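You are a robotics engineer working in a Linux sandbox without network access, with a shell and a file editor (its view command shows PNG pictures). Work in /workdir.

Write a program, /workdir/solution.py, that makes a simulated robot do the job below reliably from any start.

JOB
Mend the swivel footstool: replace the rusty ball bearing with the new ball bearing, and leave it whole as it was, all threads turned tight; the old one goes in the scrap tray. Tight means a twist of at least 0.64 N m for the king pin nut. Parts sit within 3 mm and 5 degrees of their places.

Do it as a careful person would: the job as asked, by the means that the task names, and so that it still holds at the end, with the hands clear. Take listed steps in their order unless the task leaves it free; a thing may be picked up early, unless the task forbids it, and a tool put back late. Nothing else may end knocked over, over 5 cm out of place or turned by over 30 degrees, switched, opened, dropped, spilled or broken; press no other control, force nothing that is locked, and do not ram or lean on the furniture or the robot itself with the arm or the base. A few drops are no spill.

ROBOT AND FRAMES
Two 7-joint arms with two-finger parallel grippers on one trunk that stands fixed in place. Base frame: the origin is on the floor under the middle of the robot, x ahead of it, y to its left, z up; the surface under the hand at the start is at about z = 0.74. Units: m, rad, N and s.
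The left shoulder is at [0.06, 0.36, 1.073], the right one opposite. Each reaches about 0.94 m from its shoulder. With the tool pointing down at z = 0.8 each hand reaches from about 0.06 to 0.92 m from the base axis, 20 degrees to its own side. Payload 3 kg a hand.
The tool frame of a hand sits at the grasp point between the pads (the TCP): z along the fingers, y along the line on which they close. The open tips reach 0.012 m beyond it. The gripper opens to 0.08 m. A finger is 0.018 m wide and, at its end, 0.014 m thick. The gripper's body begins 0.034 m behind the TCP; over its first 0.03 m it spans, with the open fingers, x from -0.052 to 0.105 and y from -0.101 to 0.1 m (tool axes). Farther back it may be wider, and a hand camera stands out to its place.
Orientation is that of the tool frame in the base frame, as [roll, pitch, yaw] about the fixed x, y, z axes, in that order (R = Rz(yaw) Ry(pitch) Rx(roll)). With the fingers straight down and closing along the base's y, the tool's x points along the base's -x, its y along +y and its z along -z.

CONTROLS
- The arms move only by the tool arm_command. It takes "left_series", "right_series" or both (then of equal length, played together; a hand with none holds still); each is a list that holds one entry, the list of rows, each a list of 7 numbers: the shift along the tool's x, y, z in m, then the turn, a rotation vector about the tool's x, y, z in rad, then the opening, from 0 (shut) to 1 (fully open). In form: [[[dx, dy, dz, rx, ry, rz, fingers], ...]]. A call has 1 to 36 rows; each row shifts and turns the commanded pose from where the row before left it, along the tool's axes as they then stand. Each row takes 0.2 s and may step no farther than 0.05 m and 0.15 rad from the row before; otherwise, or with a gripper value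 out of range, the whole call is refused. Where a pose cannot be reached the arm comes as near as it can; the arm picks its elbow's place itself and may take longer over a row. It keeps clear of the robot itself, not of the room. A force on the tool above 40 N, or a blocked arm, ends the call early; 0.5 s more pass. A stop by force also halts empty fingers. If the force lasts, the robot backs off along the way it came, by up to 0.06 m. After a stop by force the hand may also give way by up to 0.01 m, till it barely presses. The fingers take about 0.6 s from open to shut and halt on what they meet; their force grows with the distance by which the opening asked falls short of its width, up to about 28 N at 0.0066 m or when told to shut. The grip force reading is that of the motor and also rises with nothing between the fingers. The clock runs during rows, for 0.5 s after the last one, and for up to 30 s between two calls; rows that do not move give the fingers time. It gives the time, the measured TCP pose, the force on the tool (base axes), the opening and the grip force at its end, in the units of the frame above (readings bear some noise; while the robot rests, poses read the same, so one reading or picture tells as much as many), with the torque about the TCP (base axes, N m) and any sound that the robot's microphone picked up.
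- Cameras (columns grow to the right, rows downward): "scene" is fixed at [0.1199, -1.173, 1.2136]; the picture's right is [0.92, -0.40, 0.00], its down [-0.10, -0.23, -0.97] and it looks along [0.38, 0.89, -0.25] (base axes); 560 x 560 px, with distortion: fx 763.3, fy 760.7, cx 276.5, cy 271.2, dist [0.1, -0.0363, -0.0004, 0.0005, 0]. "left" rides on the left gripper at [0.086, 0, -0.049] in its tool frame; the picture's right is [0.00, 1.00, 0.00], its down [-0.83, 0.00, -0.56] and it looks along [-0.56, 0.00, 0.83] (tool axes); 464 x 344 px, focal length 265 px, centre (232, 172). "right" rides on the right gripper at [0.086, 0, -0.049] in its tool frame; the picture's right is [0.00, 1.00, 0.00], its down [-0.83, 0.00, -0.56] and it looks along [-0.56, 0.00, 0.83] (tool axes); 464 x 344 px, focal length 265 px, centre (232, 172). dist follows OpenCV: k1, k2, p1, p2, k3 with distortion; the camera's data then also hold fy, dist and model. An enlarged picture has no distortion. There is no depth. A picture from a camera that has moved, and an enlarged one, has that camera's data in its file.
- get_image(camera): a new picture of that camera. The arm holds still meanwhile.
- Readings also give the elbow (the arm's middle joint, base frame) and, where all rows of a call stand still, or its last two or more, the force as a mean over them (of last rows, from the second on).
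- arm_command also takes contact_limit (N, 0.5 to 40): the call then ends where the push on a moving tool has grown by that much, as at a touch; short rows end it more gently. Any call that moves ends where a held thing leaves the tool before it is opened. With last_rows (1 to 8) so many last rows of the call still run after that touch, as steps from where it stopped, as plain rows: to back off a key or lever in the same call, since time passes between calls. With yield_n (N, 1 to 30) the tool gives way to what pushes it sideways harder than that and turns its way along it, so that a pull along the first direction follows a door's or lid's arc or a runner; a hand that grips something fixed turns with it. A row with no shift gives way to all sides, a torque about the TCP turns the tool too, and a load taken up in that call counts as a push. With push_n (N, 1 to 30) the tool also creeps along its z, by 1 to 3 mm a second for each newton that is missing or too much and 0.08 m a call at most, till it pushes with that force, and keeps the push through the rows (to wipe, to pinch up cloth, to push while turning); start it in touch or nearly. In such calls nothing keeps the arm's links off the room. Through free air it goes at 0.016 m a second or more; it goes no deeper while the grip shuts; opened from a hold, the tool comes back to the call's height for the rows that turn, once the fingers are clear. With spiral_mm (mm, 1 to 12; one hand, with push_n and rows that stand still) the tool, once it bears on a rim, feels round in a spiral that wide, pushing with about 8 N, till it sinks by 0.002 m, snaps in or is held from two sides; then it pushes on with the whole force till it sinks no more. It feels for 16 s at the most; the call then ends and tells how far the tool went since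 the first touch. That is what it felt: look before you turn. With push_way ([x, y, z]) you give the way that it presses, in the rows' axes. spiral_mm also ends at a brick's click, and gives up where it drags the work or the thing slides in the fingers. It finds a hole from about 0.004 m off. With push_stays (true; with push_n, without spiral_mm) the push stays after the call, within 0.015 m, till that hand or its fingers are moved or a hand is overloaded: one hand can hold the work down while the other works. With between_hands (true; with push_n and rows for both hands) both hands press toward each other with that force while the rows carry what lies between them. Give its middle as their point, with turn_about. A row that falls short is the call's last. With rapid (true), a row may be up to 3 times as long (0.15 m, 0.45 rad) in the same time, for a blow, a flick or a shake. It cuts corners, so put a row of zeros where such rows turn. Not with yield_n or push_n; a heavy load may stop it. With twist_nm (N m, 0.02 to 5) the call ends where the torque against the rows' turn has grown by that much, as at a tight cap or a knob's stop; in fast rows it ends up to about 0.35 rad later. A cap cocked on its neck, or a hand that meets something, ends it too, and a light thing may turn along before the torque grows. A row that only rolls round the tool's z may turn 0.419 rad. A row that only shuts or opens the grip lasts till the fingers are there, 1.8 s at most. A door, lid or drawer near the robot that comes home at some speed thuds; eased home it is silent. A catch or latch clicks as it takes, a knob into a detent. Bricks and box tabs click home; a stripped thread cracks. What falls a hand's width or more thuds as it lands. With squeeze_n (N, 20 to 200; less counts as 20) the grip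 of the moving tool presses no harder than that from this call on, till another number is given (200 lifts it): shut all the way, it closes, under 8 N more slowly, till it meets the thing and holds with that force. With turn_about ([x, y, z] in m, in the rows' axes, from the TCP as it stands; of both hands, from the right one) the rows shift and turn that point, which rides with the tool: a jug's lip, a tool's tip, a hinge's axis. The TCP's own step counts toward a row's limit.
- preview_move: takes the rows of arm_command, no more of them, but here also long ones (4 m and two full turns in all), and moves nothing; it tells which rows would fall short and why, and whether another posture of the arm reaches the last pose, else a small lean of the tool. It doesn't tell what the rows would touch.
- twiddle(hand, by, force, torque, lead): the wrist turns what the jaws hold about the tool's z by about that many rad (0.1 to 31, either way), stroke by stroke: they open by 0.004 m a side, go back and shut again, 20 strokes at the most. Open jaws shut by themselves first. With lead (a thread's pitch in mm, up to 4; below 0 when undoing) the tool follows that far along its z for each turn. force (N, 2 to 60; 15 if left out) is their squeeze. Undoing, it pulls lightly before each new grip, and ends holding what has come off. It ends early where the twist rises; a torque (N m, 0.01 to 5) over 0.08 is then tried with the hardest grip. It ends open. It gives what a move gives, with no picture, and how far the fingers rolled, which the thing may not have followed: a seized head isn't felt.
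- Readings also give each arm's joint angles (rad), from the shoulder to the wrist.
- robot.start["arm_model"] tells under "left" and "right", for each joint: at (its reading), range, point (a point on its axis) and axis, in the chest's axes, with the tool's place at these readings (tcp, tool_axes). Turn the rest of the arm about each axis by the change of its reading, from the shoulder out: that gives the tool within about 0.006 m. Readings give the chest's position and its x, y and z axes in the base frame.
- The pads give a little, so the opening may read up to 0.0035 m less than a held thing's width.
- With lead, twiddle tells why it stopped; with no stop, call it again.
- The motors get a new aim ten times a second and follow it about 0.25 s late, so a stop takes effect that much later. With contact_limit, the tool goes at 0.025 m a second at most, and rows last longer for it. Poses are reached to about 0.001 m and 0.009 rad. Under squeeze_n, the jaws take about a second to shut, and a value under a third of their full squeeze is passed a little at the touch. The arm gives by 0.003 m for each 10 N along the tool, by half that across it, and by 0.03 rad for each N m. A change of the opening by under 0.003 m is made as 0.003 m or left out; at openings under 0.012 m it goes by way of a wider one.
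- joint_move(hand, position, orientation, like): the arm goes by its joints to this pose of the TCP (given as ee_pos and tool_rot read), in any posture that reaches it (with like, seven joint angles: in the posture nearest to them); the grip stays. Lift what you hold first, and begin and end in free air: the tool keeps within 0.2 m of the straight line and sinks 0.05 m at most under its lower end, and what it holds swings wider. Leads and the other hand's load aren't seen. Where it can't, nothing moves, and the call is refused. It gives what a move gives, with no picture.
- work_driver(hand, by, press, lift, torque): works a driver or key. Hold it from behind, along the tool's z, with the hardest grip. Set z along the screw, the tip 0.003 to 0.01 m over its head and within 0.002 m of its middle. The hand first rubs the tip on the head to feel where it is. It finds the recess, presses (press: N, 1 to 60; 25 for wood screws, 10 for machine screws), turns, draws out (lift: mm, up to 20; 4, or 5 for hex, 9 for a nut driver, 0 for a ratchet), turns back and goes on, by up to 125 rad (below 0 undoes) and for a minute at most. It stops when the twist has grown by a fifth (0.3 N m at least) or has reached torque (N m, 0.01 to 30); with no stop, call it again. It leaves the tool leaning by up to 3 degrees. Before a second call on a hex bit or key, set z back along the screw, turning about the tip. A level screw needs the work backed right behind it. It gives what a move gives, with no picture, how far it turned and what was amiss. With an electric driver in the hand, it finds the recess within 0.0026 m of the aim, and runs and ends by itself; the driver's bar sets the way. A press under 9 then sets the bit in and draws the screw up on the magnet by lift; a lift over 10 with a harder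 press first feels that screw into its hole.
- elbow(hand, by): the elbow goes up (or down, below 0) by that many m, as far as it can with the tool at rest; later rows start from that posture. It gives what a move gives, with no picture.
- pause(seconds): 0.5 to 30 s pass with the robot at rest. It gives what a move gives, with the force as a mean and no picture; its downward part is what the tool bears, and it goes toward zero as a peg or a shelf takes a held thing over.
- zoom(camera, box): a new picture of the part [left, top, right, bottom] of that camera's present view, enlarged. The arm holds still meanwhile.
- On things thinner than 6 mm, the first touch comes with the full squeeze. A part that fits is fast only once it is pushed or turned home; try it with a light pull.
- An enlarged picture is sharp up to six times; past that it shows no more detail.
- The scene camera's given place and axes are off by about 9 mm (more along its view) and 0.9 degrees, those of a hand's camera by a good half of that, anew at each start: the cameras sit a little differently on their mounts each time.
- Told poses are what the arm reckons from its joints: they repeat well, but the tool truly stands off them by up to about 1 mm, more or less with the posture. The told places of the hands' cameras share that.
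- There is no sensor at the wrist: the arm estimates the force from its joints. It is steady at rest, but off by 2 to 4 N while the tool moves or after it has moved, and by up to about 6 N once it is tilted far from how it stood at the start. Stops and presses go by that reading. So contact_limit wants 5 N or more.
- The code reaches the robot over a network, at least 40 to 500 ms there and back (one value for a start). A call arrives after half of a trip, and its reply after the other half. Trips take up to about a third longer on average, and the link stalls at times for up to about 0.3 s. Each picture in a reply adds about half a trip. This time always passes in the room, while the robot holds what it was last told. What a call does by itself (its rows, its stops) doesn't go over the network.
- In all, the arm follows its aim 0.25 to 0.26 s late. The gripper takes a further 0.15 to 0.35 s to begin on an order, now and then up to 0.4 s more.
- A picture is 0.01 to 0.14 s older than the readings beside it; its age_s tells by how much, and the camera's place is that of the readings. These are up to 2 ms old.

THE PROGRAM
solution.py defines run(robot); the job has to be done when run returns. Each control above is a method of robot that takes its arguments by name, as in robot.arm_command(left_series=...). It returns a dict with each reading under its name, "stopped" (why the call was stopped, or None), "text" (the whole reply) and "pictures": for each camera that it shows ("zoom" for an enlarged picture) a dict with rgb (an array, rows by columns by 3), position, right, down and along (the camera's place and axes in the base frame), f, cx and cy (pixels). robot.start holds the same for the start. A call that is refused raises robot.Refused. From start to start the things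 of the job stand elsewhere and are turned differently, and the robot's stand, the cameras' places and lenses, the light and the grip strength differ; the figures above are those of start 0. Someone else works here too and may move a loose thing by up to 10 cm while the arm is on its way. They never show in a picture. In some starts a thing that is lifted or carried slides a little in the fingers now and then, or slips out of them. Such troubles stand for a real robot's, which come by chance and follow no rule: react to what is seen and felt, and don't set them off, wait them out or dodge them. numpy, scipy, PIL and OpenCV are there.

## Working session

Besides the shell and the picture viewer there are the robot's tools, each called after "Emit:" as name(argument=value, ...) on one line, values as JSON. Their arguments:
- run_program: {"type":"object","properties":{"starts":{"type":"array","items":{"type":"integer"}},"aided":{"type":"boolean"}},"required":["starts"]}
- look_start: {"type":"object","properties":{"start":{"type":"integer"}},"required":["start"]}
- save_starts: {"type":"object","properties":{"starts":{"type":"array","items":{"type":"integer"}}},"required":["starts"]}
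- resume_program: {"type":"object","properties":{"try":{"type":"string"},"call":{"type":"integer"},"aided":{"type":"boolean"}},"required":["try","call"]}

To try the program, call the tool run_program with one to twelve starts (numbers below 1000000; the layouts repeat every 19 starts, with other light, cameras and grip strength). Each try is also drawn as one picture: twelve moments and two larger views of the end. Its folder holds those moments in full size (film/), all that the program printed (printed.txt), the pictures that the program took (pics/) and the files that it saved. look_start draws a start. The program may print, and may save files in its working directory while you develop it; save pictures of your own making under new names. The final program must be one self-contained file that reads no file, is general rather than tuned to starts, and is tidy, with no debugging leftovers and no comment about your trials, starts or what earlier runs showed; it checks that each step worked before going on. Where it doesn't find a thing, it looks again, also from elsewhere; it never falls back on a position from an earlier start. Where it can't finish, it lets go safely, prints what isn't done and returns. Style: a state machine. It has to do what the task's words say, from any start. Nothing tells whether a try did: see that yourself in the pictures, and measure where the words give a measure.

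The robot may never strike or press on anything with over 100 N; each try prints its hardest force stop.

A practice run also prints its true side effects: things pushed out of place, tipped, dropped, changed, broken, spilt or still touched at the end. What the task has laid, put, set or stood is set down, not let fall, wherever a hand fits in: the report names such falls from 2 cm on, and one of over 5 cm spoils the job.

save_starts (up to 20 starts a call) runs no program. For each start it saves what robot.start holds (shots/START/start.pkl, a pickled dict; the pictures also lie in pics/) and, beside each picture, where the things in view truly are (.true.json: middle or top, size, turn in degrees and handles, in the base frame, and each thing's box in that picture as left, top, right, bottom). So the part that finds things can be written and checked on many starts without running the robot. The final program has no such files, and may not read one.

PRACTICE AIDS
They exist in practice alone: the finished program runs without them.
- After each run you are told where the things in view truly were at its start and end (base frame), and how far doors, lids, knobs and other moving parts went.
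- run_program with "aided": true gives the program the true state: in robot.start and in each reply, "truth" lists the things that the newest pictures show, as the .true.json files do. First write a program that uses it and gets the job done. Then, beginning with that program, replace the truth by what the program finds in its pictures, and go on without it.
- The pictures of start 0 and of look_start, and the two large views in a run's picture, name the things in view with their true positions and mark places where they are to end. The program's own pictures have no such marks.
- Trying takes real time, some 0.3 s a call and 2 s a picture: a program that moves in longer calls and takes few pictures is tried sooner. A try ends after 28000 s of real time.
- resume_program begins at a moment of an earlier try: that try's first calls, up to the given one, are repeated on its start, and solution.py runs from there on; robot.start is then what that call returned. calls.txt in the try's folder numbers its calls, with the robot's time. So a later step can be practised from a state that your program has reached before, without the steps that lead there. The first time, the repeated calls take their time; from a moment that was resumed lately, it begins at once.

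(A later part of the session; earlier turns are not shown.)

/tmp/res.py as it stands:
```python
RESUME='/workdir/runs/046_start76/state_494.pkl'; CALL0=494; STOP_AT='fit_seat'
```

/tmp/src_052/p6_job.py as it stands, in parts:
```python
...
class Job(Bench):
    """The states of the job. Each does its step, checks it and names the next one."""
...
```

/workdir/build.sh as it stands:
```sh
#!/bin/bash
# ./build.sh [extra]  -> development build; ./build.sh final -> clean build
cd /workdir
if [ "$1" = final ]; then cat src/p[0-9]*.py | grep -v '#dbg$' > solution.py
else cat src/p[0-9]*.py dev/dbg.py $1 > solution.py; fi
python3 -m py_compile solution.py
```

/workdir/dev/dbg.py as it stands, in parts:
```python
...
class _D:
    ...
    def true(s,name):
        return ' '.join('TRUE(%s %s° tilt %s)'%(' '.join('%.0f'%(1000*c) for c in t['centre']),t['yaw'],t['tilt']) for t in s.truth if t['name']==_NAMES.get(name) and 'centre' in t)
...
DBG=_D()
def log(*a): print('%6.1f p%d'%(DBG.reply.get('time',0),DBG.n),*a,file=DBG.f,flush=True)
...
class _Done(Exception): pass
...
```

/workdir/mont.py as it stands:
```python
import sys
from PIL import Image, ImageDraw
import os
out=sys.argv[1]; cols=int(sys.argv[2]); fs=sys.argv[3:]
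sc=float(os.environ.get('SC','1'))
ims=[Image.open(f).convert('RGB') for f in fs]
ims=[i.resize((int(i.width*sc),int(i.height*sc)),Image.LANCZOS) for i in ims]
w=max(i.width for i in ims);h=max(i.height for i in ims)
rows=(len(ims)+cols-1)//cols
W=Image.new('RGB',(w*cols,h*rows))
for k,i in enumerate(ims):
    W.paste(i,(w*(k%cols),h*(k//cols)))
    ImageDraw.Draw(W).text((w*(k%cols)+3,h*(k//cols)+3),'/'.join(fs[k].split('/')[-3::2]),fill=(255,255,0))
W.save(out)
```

View /workdir/runs/053_start1001/film.png

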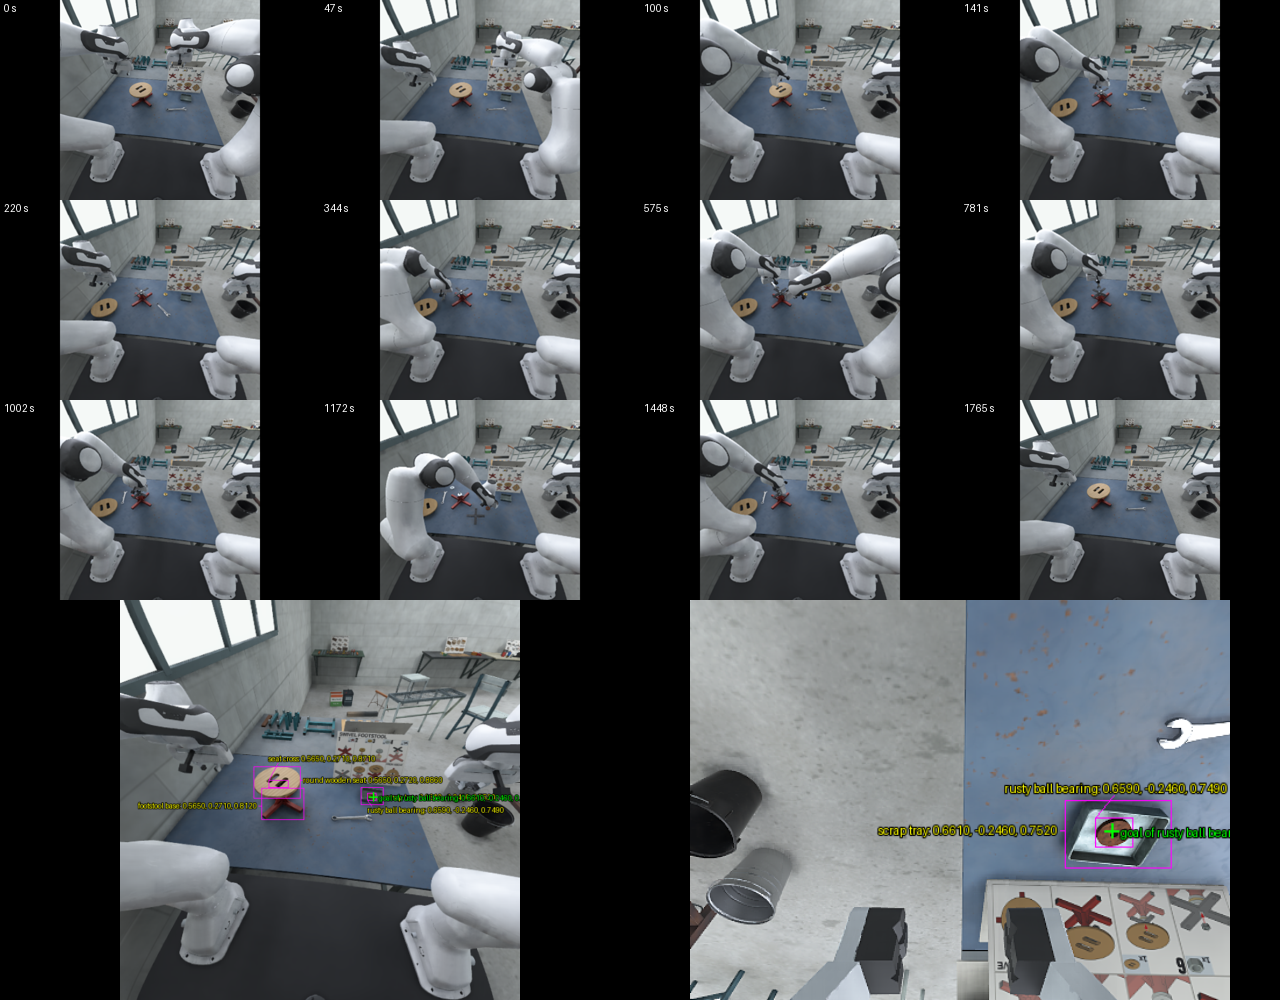

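```bash
cd /workdir && ls runs/053_start1001 | head; head -5 runs/053_start1001/calls.txt; grep -a -i -n "stop\|left the tool" runs/053_start1001/calls.txt | head -30; ls runs/053_start1001/pics | wc -l; ls runs/053_start1001/pics | head -5; cat pic.py
```

```text
calls.txt
film
film.png
pics
printed.txt
solution.py
1 1.2 s pause
2 1.4 s get_image
3 2.8 s pause
4 3.0 s get_image
5 6.3 s arm_command
318
000_left.json
000_left.png
000_right.json
000_right.png
000_scene.json
import sys,glob,subprocess,os
d=glob.glob('runs/'+sys.argv[1]+'*')[0]
fs=sorted([f for f in glob.glob(d+'/pics/*.png') if '/000_' not in f],key=lambda f:int(os.path.basename(f).split('_')[0]))
cols=int(sys.argv[2]); sel=[]
for a in sys.argv[3:]:
    if '-' in a: x,y=map(int,a.split('-')); sel+=list(range(x,y+1))
    else: sel.append(int(a))
print(len(fs),[(n,os.path.basename(fs[n-1])) for n in sel])
subprocess.run(['python3','mont.py','/tmp/a.png',str(cols)]+[fs[n-1] for n in sel])
```

```bash
cd /workdir && awk '$4!="arm_command"{print}' runs/053_start1001/calls.txt | awk '{n++; printf "%d:%s@%s(%s) ", n, $4, $2, $1} END{print ""}' | cut -c1-2600; python3 pic.py 053_start1001 6 49-78
```

```text
1:pause@1.2(1) 2:get_image@1.4(2) 3:pause@2.8(3) 4:get_image@3.0(4) 5:get_image@10.8(8) 6:get_image@13.1(10) 7:get_image@18.9(14) 8:get_image@21.2(16) 9:get_image@21.7(17) 10:zoom@23.1(18) 11:get_image@32.2(23) 12:get_image@35.0(25) 13:get_image@39.3(28) 14:get_image@41.9(30) 15:get_image@42.3(31) 16:zoom@47.5(32) 17:get_image@48.1(33) 18:zoom@48.7(34) 19:get_image@49.1(35) 20:zoom@50.7(36) 21:zoom@54.7(39) 22:zoom@57.6(41) 23:zoom@61.1(43) 24:zoom@64.2(45) 25:zoom@67.3(47) 26:zoom@71.3(49) 27:zoom@80.3(54) 28:zoom@82.8(56) 29:zoom@86.0(58) 30:zoom@89.6(60) 31:zoom@92.7(62) 32:zoom@97.1(64) 33:zoom@100.6(66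) 34:get_image@105.3(68) 35:get_image@126.4(78) 36:get_image@136.4(84) 37:zoom@142.4(88) 38:zoom@149.1(93) 39:zoom@153.0(95) 40:zoom@156.8(97) 41:zoom@159.0(99) 42:zoom@162.7(101) 43:zoom@166.6(103) 44:zoom@169.7(105) 45:zoom@175.9(109) 46:zoom@179.0(112) 47:zoom@187.0(116) 48:zoom@205.9(126) 49:zoom@214.8(132) 50:zoom@225.9(138) 51:zoom@238.9(145) 52:zoom@243.6(148) 53:get_image@254.0(154) 54:zoom@256.9(155) 55:zoom@260.2(156) 56:zoom@266.2(160) 57:zoom@273.6(165) 58:zoom@283.2(170) 59:zoom@311.6(182) 60:zoom@323.1(190) 61:zoom@330.2(195) 62:zoom@330.7(196) 63:zoom@334.7(199) 64:zoom@346.6(205) 65:zoom@350.5(208) 66:zoom@354.8(212) 67:zoom@371.4(219) 68:zoom@394.0(233) 69:zoom@414.5(242) 70:zoom@423.4(248) 71:zoom@428.8(252) 72:twiddle@488.0(258) 73:zoom@495.4(263) 74:zoom@497.2(265) 75:zoom@501.4(268) 76:zoom@514.7(275) 77:zoom@519.8(279) 78:zoom@524.1(283) 79:zoom@540.5(290) 80:zoom@563.1(303) 81:zoom@576.4(309) 82:zoom@584.9(313) 83:zoom@590.4(317) 84:zoom@606.8(324) 85:zoom@630.7(339) 86:get_image@664.7(352) 87:zoom@668.2(353) 88:zoom@672.0(356) 89:zoom@673.9(358) 90:twiddle@740.4(361) 91:zoom@750.4(366) 92:zoom@752.2(368) 93:zoom@758.4(371) 94:zoom@770.5(377) 95:zoom@777.5(380) 96:zoom@782.0(384) 97:zoom@798.6(391) 98:zoom@831.5(414) 99:zoom@858.3(424) 100:zoom@867.4(430) 101:zoom@875.6(434) 102:twiddle@913.6(437) 103:zoom@921.6(442) 104:zoom@922.1(443) 105:twiddle@1001.7(447) 106:zoom@1005.5(450) 107:zoom@1006.0(451) 108:twiddle@1056.7(454) 109:zoom@1065.0(458) 110:zoom@1073.5(464) 111:zoom@1078.4(467) 112:get_image@1099.6(479) 113:zoom@1108.9(485) 114:zoom@1114.4(489) 115:zoom@1132.5(498) 116:zoom@1141.2(504) 117:zoom@1146.8(508) 118:zoom@1164.0(516) 119:zoom@1172.5(522) 120:zoom@1184.1(528) 121:zoom@1200.2(536) 122:zoom@1202.4(538) 123:zoom@1210.7(544) 124:zoom@1222.4(550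) 125:zoom@1241.8(560) 126:zoom@1242.2(561) 127:zoom@1260.4(573) 128:zoom@1266.3(577) 129:zoom@1286.7(589) 130:zoom@1287.1(590) 131:zoom@1303.1(601) 132:zoom@1307.0(604) 133:g
156 [(49, '176_zoom.png'), (50, '179_zoom.png'), (51, '186_left.png'), (52, '187_zoom.png'), (53, '188_zoom.png'), (54, '193_zoom.png'), (55, '198_zoom.png'), (56, '204_zoom.png'), (57, '218_zoom.png'), (58, '226_zoom.png'), (59, '232_zoom.png'), (60, '233_zoom.png'), (61, '236_zoom.png'), (62, '243_zoom.png'), (63, '246_zoom.png'), (64, '250_zoom.png'), (65, '258_zoom.png'), (66, '273_zoom.png'), (67, '283_zoom.png'), (68, '289_zoom.png'), (69, '294_zoom.png'), (70, '306_zoom.png'), (71, '308_zoom.png'), (72, '311_zoom.png'), (73, '319_zoom.png'), (74, '323_zoom.png'), (75, '327_zoom.png'), (76, '334_zoom.png'), (77, '348_zoom.png'), (78, '355_zoom.png')]
```

View /tmp/a.png

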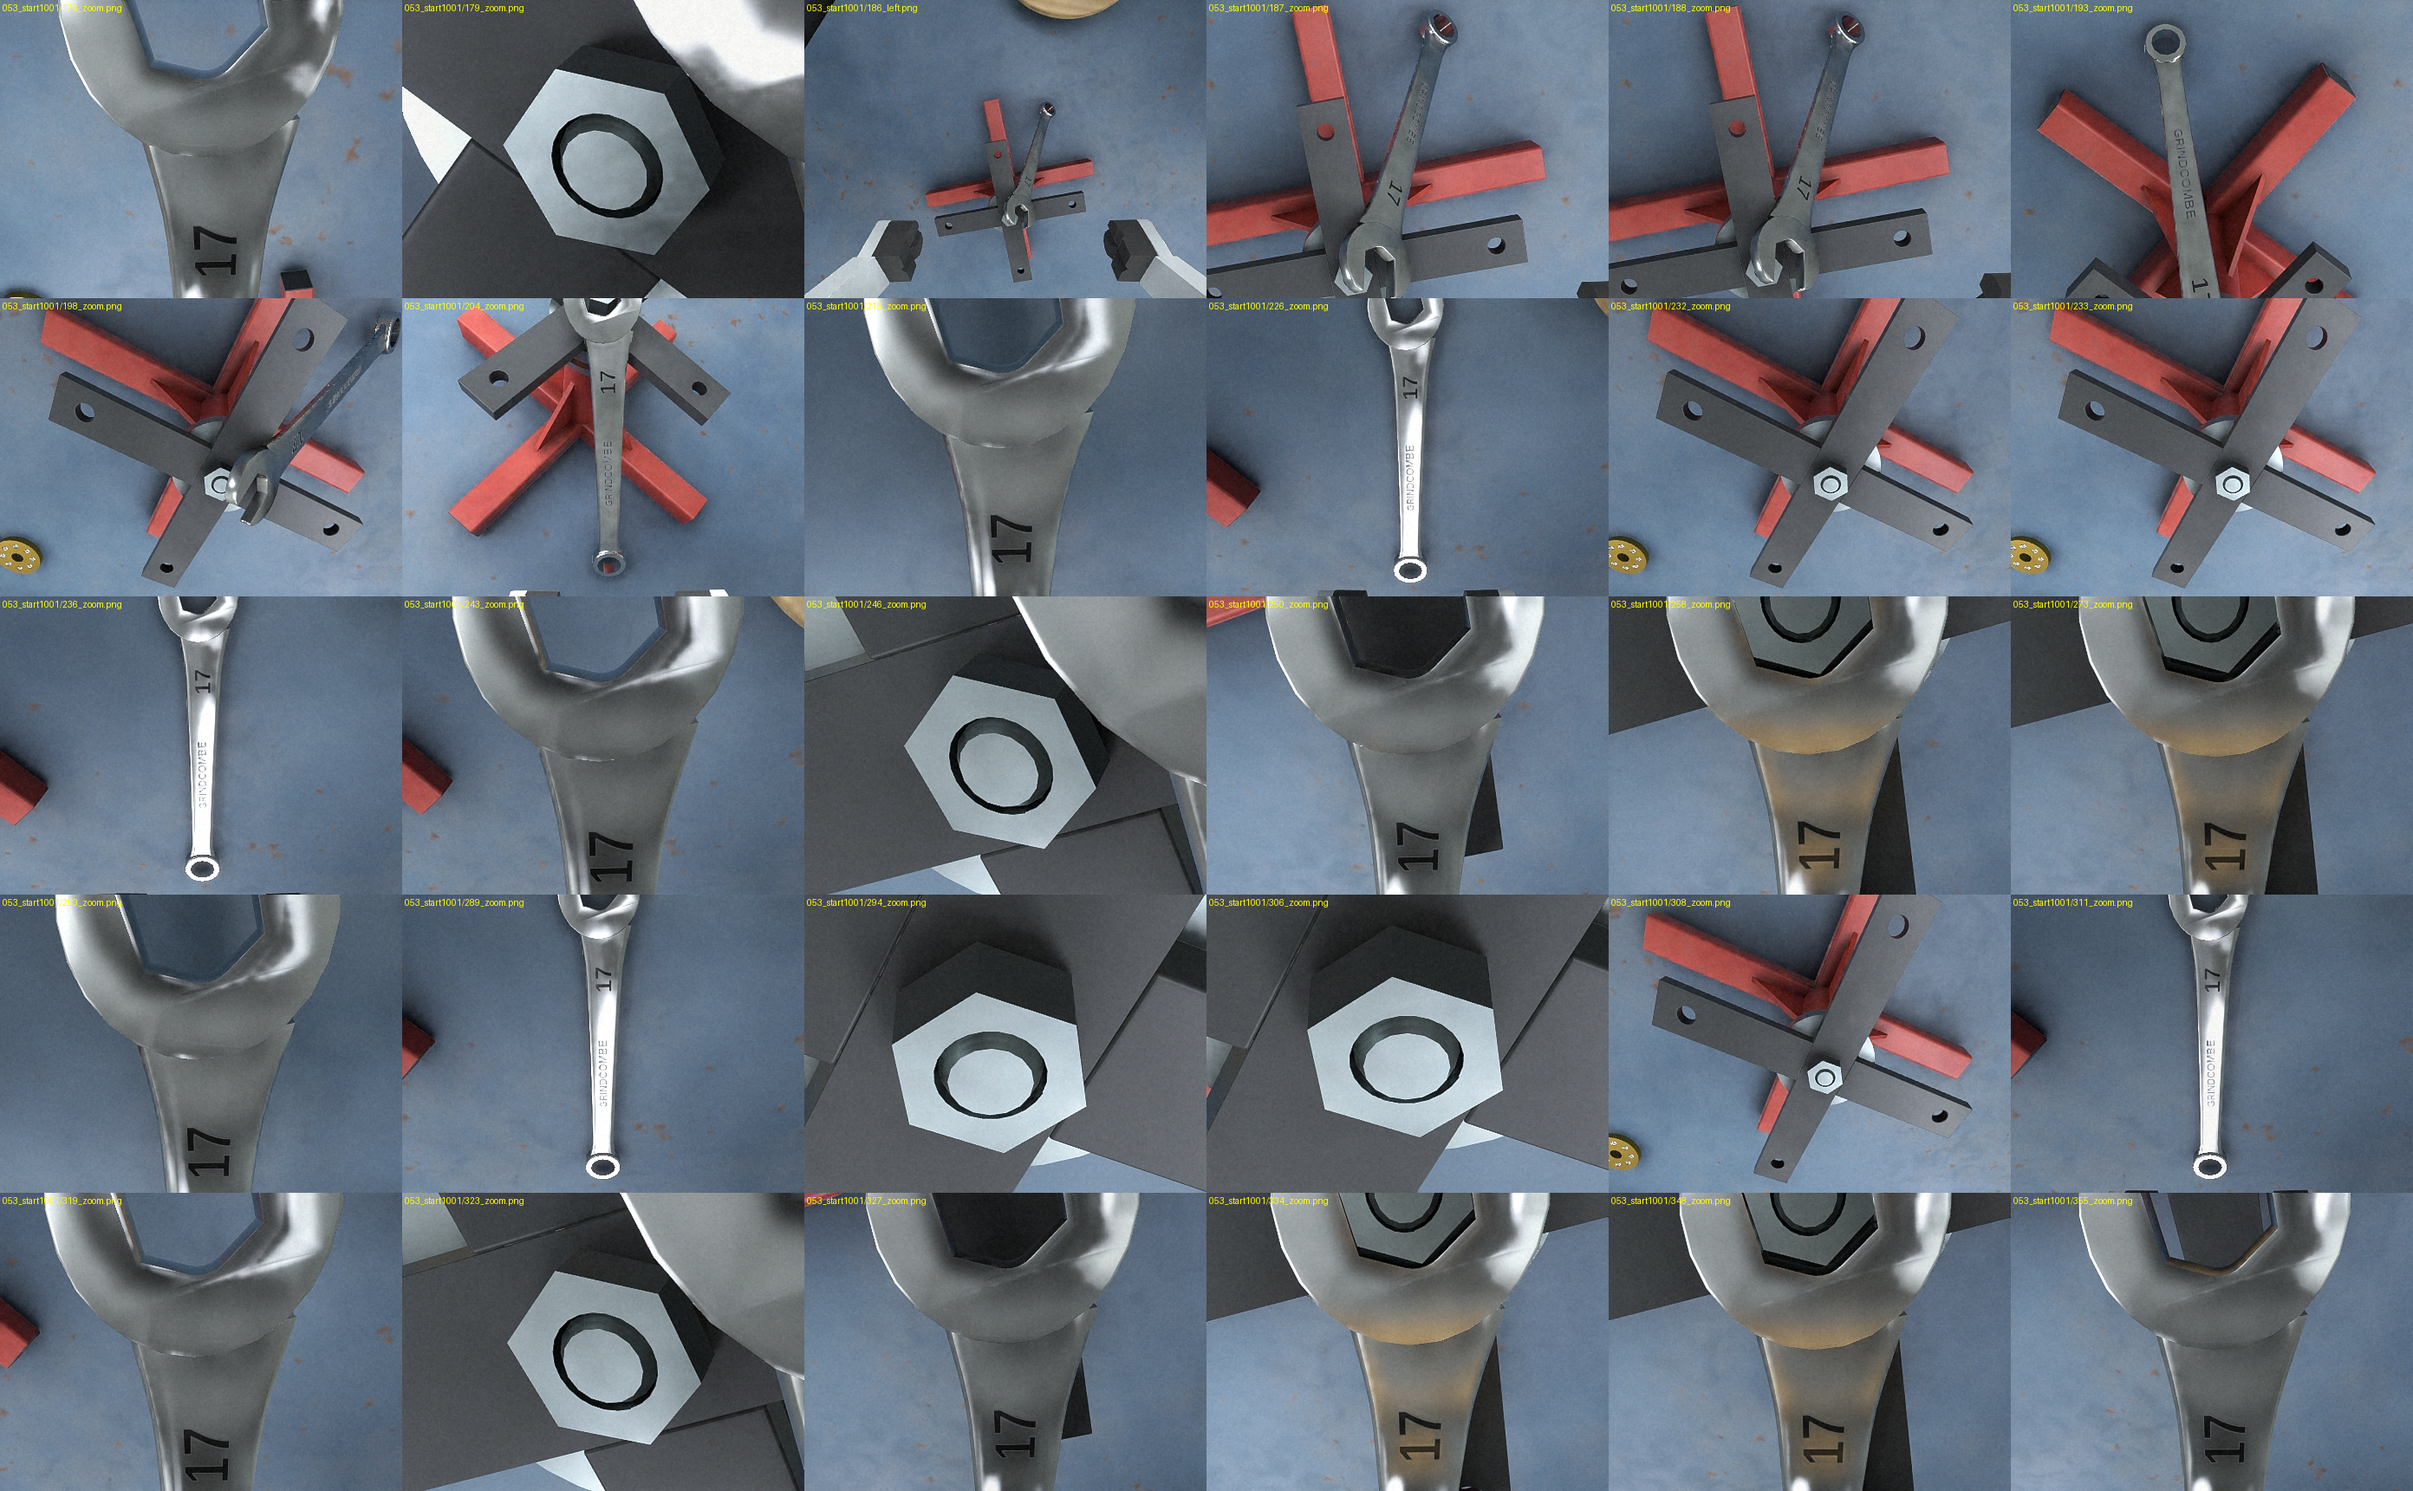

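```bash
cd /workdir && python3 pic.py 053_start1001 6 77-100; sed -n 215,440p runs/053_start1001/calls.txt | awk '{printf "%s:%s:%s ", $1,$2,substr($4,1,3)} END{print ""}'
```

```text
156 [(77, '348_zoom.png'), (78, '355_zoom.png'), (79, '359_zoom.png'), (80, '363_zoom.png'), (81, '371_zoom.png'), (82, '386_zoom.png'), (83, '400_left.png'), (84, '401_zoom.png'), (85, '405_zoom.png'), (86, '407_zoom.png'), (87, '416_zoom.png'), (88, '418_zoom.png'), (89, '421_zoom.png'), (90, '427_zoom.png'), (91, '430_zoom.png'), (92, '435_zoom.png'), (93, '442_zoom.png'), (94, '466_zoom.png'), (95, '476_zoom.png'), (96, '483_zoom.png'), (97, '487_zoom.png'), (98, '496_zoom.png'), (99, '497_zoom.png'), (100, '505_zoom.png')]
215:365.2:arm 216:368.5:arm 217:370.1:arm 218:371.2:arm 219:371.4:zoo 220:375.2:arm 221:377.5:arm 222:379.8:arm 223:382.1:arm 224:383.9:arm 225:385.2:arm 226:386.6:arm 227:387.7:arm 228:388.8:arm 229:390.0:arm 230:391.1:arm 231:392.3:arm 232:393.8:arm 233:394.0:zoo 234:398.3:arm 235:400.7:arm 236:403.2:arm 237:405.5:arm 238:409.1:arm 239:410.2:arm 240:412.3:arm 241:414.3:arm 242:414.5:zoo 243:415.8:arm 244:418.6:arm 245:420.1:arm 246:421.6:arm 247:423.2:arm 248:423.4:zoo 249:425.3:arm 250:427.4:arm 251:428.6:arm 252:428.8:zoo 253:430.3:arm 254:431.4:arm 255:432.6:arm 256:433.7:arm 257:436.9:arm 258:488.0:twi 259:489.9:arm 260:491.1:arm 261:494.0:arm 262:495.2:arm 263:495.4:zoo 264:497.0:arm 265:497.2:zoo 266:499.9:arm 267:501.2:arm 268:501.4:zoo 269:503.3:arm 270:504.6:arm 271:507.8:arm 272:509.5:arm 273:512.3:arm 274:514.4:arm 275:514.7:zoo 276:516.2:arm 277:518.4:arm 278:519.5:arm 279:519.8:zoo 280:521.1:arm 281:522.5:arm 282:523.9:arm 283:524.1:zoo 284:525.4:arm 285:526.5:arm 286:534.5:arm 287:537.8:arm 288:539.1:arm 289:540.3:arm 290:540.5:zoo 291:544.4:arm 292:546.8:arm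 293:549.1:arm 294:551.5:arm 295:553.2:arm 296:554.5:arm 297:555.9:arm 298:557.0:arm 299:558.1:arm 300:559.2:arm 301:560.4:arm 302:562.9:arm 303:563.1:zoo 304:567.6:arm 305:570.0:arm 306:572.5:arm 307:575.0:arm 308:576.1:arm 309:576.4:zoo 310:580.1:arm 311:583.5:arm 312:584.6:arm 313:584.9:zoo 314:586.3:arm 315:588.8:arm 316:590.1:arm 317:590.4:zoo 318:591.7:arm 319:592.8:arm 320:600.8:arm 321:604.1:arm 322:605.4:arm 323:606.6:arm 324:606.8:zoo 325:610.7:arm 326:611.8:arm 327:614.1:arm 328:616.5:arm 329:618.8:arm 330:620.6:arm 331:621.9:arm 332:623.2:arm 333:624.4:arm 334:625.5:arm 335:626.7:arm 336:627.8:arm 337:628.9:arm 338:630.5:arm 339:630.7:zoo 340:635.0:arm 341:637.4:arm 342:639.9:arm 343:642.2:arm 344:645.8:arm 345:647.0:arm 346:648.1:arm 347:654.4:arm 348:656.0:arm 349:661.6:arm 350:663.3:arm 351:664.4:arm 352:664.7:get 353:668.2:zoo 354:670.6:arm 355:671.8:arm 356:672.0:zoo 357:673.6:arm 358:673.9:zoo 359:675.8:arm 360:678.9:arm 361:740.4:twi 362:742.3:arm 363:743.4:arm 364:749.0:arm 365:750.1:arm 366:750.4:zoo 367:752.0:arm 368:752.2:zoo 369:756.8:arm 370:758.2:arm 371:758.4:zoo 372:760.3:arm 373:763.4:arm 374:765.4:arm 375:768.1:arm 376:770.2:arm 377:770.5:zoo 378:776.2:arm 379:777.3:arm 380:777.5:zoo 381:779.0:arm 382:780.6:arm 383:781.7:arm 384:782.0:zoo 385:783.3:arm 386:784.4:arm 387:792.3:arm 388:795.7:arm 389:797.2:arm 390:798.4:arm 391:798.6:zoo 392:802.3:arm 393:804.6:arm 394:807.1:arm 395:809.4:arm 396:811.1:arm 397:812.5:arm 398:813.9:arm 399:815.0:arm 400:816.1:arm 401:817.3:arm 402:818.4:arm 403:819.5:arm 404:820.7:arm 405:821.8:arm 406:823.0:arm 407:824.1:arm 408:825.2:arm 409:826.4:arm 410:827.5:arm 411:828.6:arm 412:829.9:arm 413:831.2:arm 414:831.5:zoo 415:836.0:arm 416:838.3:arm 417:840.8:arm 418:843.2:arm 419:846.7:arm 420:847.9:arm 421:849.0:arm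 422:856.2:arm 423:858.1:arm 424:858.3:zoo 425:859.6:arm 426:862.4:arm 427:864.1:arm 428:865.6:arm 429:867.2:arm 430:867.4:zoo 431:869.3:arm 432:874.2:arm 433:875.4:arm 434:875.6:zoo 435:877.0:arm 436:880.4:arm 437:913.6:twi 438:915.5:arm 439:916.6:arm 440:920.2:arm 
```

View /tmp/a.png

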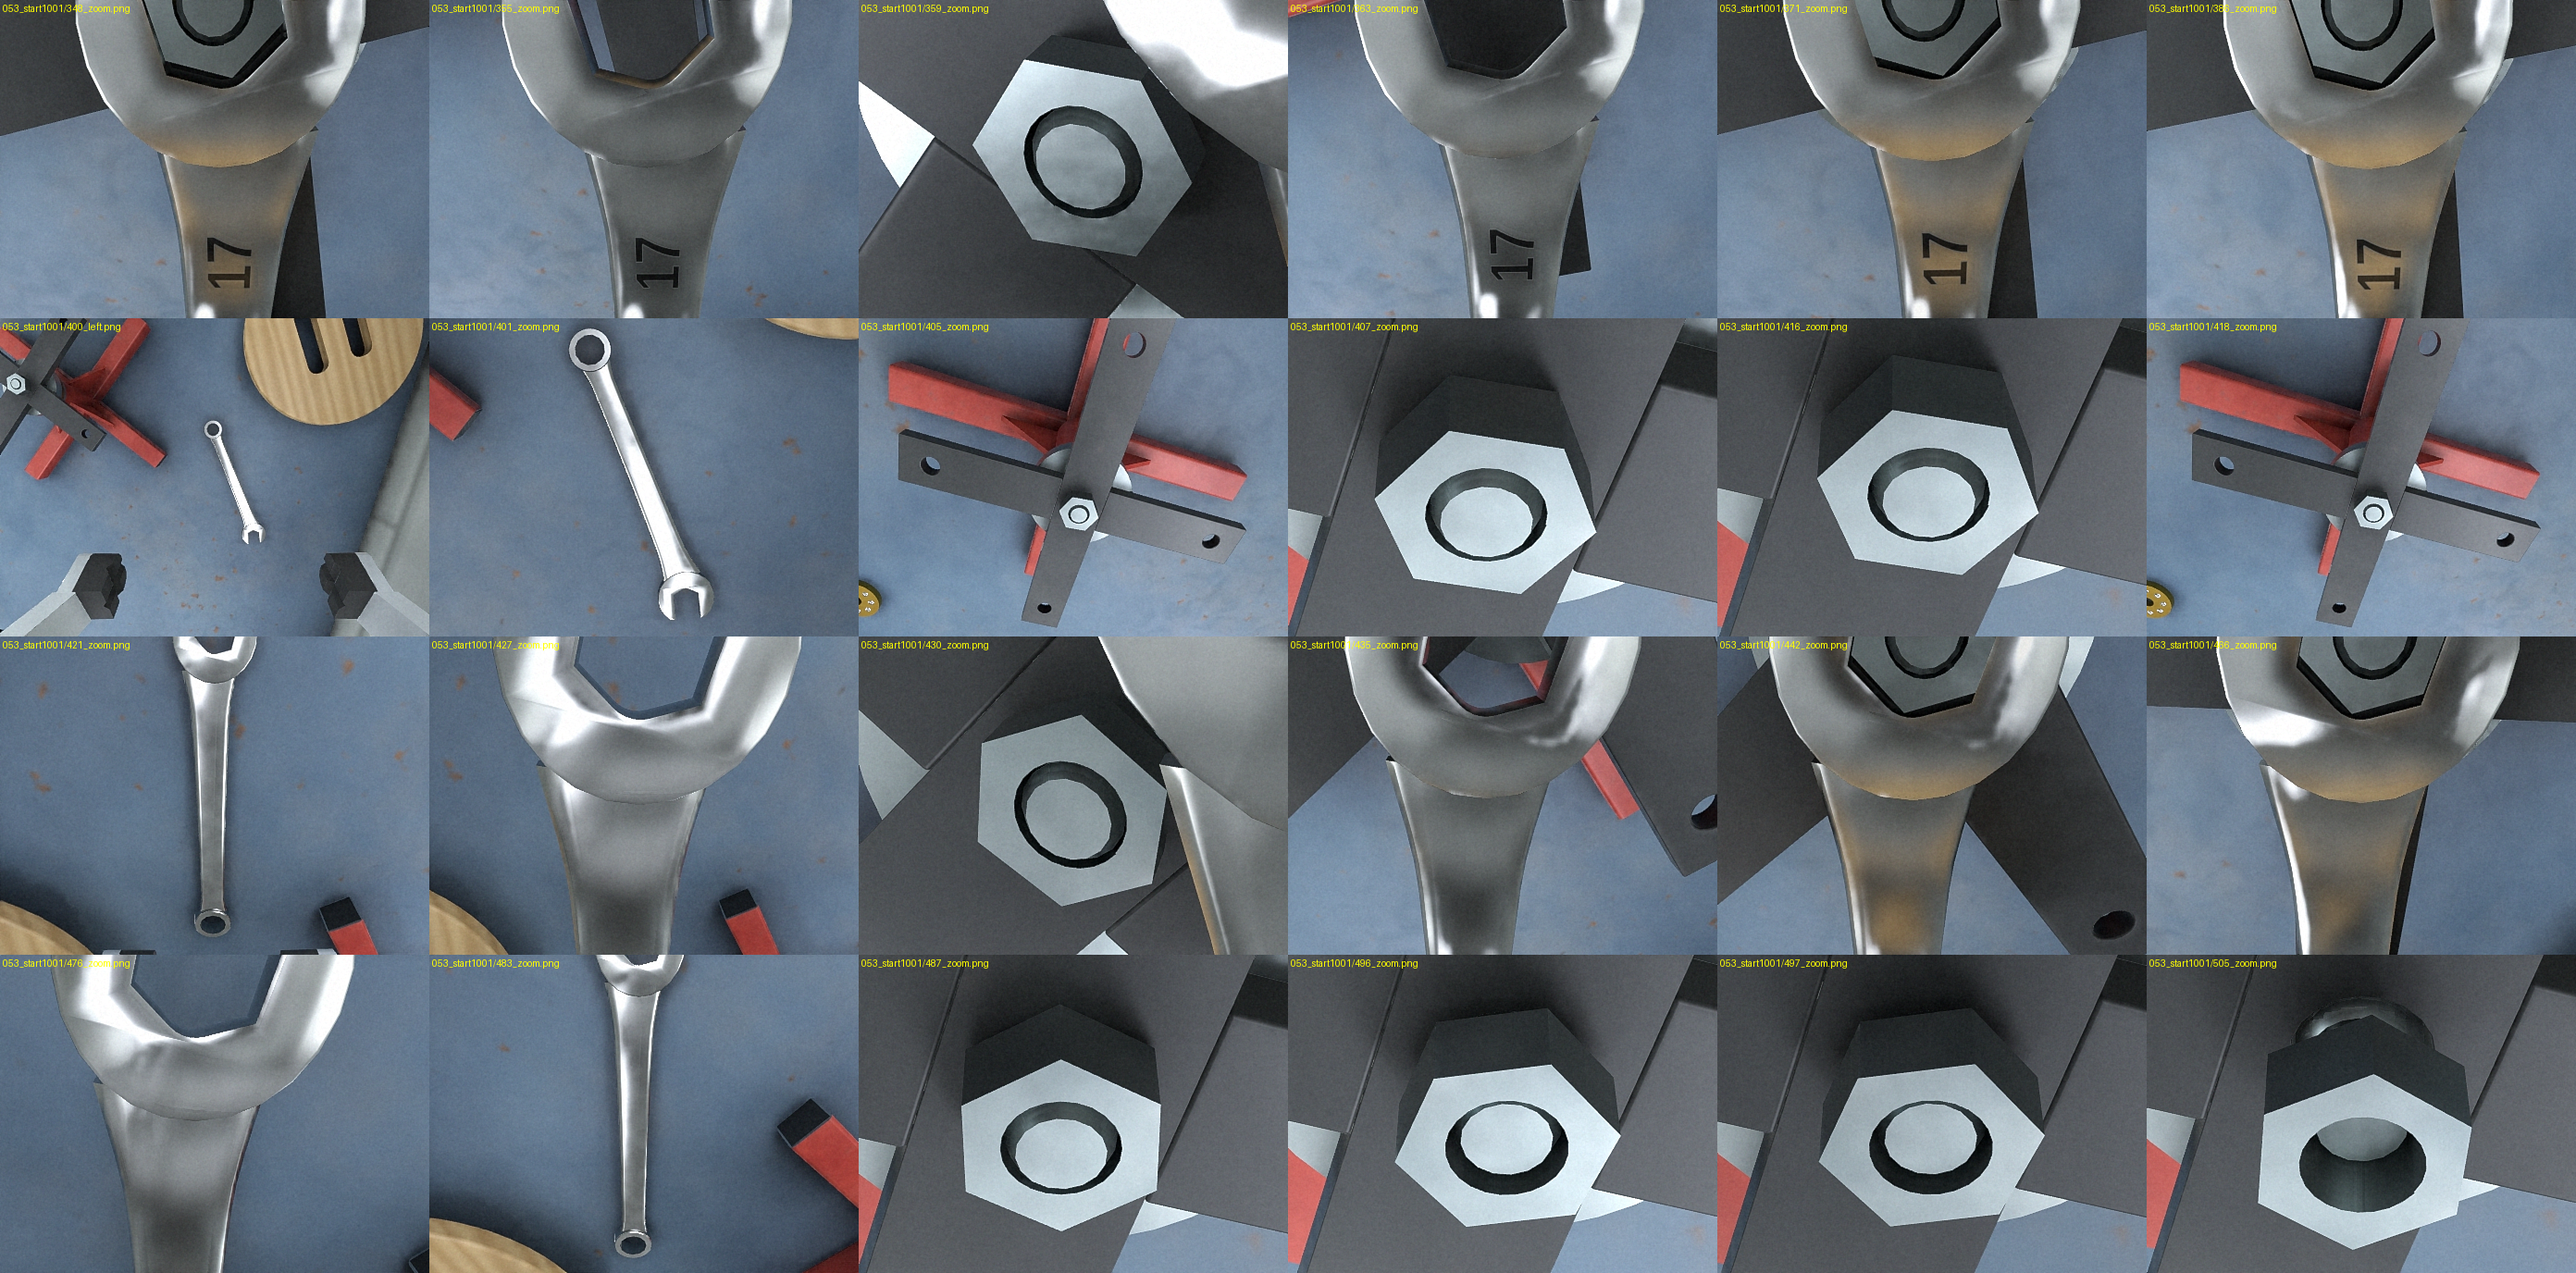

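```bash
cd /workdir && cp solution.py /tmp/solution_053_final.py && cat dev/dbg.py | head -120; cat resume.sh
```

```text
np.set_printoptions(precision=2, suppress=True, linewidth=200)
import pickle as _pk, time as _tm
class _D:
    def __init__(s): s.reply={}; s.n=0; s.truth=[]; s.f=open('log.txt','w'); s.meta=[]; s.t0=_tm.time()
    def picture(s,reply,arm):
        s.n+=1; s.truth=reply.get('truth',[])
        p=[v for v in reply['pictures'].values()][0]
        s.meta.append(dict(n=s.n,side=arm.side,width=arm.width,mount=arm.camera.mount.copy(),on_hand=arm.camera.on_hand,hand=arm.pose,tints=list(arm.camera.table_tints),position=np.array(p['position']),f=p['f'],truth=s.truth))
        _pk.dump(s.meta,open('meta.pkl','wb'))
    def true(s,name):
        return ' '.join('TRUE(%s %s° tilt %s)'%(' '.join('%.0f'%(1000*c) for c in t['centre']),t['yaw'],t['tilt']) for t in s.truth if t['name']==_NAMES.get(name) and 'centre' in t)
_NAMES={'seat':'round wooden seat','nut':'king pin nut','cross':'seat cross','ring':'bearing ring','rusty bearing':'rusty ball bearing','new bearing':'new ball bearing','spanner':'spanner','tray':'scrap tray','base':'footstool base','king pin':'footstool base'}
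DBG=_D()
def log(*a): print('%6.1f p%d'%(DBG.reply.get('time',0),DBG.n),*a,file=DBG.f,flush=True)
def fmt(T): return 'None' if T is None else '(%.1f %.1f %.1f|%.1f° t%.1f)'%(*(T[:3,3]*1000),math.degrees(yaw_of(T)),math.degrees(tilt_of(T)))
import faulthandler as _fh, traceback as _tb, resource as _rs
_fh.enable(DBG.f)
RESUME=None; STOP_AT=None; CALL0=0
_STATIC={'name','shape','height','cell','period','footprint','grips','width','standoff','seated','detail','robot','team','lookouts','things','arms','sweep','mishaps','roll_sense','tumbles','mishaps'}
class _Proxy:
    def __init__(s,r): s._r=r; s.n=CALL0; s.start=r.start; s.Refused=r.Refused
    def __getattr__(s,k):
        f=getattr(s._r,k)
        def g(**kw):
            s.n+=1
            return f(**kw)
        return g
def _objs(job): return {**{'T'+t.name:t for t in job.things+[job.base]},**{'A'+a.side:a for a in job.arms},**{'C'+a.side:a.camera for a in job.arms},'table':job.table,'job':job}
def _state(job,state,stop=True):
    DBG.state=state
    log('STATE',state.__name__,'call',job.robot.n,'real %.0f'%(_tm.time()-DBG.t0),'rss %d'%(_rs.getrusage(0).ru_maxrss/1000))
    objs=_objs(job); it=job.interrupted; job.interrupted=it and it.__name__; ids={id(o):k for k,o in objs.items()}
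    class P(_pk.Pickler):
        def persistent_id(s,o): return ids.get(id(o))
    data={k:{a:(tuple(v) if isinstance(v,Outline) else v) for a,v in o.__dict__.items() if (a not in _STATIC or (a=='width' and k[0]=='A') or (k=='Tspanner' and a in('shape','detail','grips'))) and not (k=='table' and a=='points')} for k,o in objs.items()}
    with open('state_%d.pkl'%job.robot.n,'wb') as f: P(f).dump((state.__name__,data))
    job.interrupted=it
    if stop and state.__name__==STOP_AT: raise _Done()
class _Done(Exception): pass
def _resume(job,state):
    DBG.job=job
    if not RESUME: return state
    objs=_objs(job)
    class U(_pk.Unpickler):
        def persistent_load(s,k): return objs[k]
    name,data=U(open(RESUME,'rb')).load()
    for k,d in data.items(): objs[k].__dict__.update(d)
    job.spanner.shape,job.spanner.detail=Outline(*job.spanner.shape),Outline(*job.spanner.detail)
    job.interrupted=job.interrupted and getattr(job,job.interrupted)
    for a in job.arms: a.read(DBG.now)
    if not job.table.airspace.any(): job.table.airspace=cv2.fillConvexPoly(np.zeros(job.table.bare.shape,np.uint8),cv2.convexHull(cv2.findNonZero((job.table.bare|job.table.within((0.1,0.0),0.55)).astype(np.uint8))),1)>0
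    return getattr(job,name)
_run=run
def run(robot):
    robot=_Proxy(robot); DBG.now=robot.start
    if RESUME: robot.start=_pk.load(open(RESUME.rsplit('/',1)[0]+'/start.pkl','rb'))
    _pk.dump({k:v for k,v in robot.start.items()},open('start.pkl','wb'))
    try: _run(robot)
    except _Done: pass
    except BaseException:
        log(_tb.format_exc()); raise
    log('END real %.0f'%(_tm.time()-DBG.t0))
def _checkpoint(job): _state(job,DBG.state,False)

def _peek(job,arm):
    r=job.robot._r.get_image(camera='scene'); 
    from PIL import Image as _I
    _I.fromarray(r['pictures']['scene']['rgb']).save('peek_%d.png'%job.robot.n); job.robot.n+=1
    log('peek',job.robot.n-1,[(t['centre'],t['yaw'],t['tilt']) for t in r.get('truth',[]) if t['name']=='spanner'])
#!/bin/bash
# ./resume.sh run call [stop_state] [extra]
cd /workdir
d=$(ls -d /workdir/runs/$1*); echo "RESUME='$d/state_$2.pkl'; CALL0=$2; STOP_AT='$3'" > /tmp/res.py
[ -n "$4" ] && cat $4 >> /tmp/res.py
./build.sh /tmp/res.py
```

```bash
cd /workdir && cat > /tmp/x.py <<'EOF'
STOP_AT='strip_pin'
_sn=Job.study_nut
def study_nut(self):
    r=_sn(self); self.failed_strokes=1; return r
Job.study_nut=study_nut
_fj=Job.follow_jaw
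def _fj2(self,jaw):
    log('TRUTH base',DBG.true('base'),'nut',DBG.true('nut'),'cross',DBG.true('cross')); return _fj(self,jaw)
Job.follow_jaw=_fj2
_ir=Job.is_round_nut
def _ir2(self,jaw):
    log('TRUTH base',DBG.true('base'),'nut',DBG.true('nut'),'cross',DBG.true('cross')); return _ir(self,jaw)
Job.is_round_nut=_ir2
_un=Job.unscrew_nut
def unscrew_nut(self):
    if self.failed_strokes==0: raise _Done()
    return self.loosen_nut
Job.unscrew_nut=unscrew_nut
EOF
./build.sh /tmp/x.py
```

```text
(no output)
```

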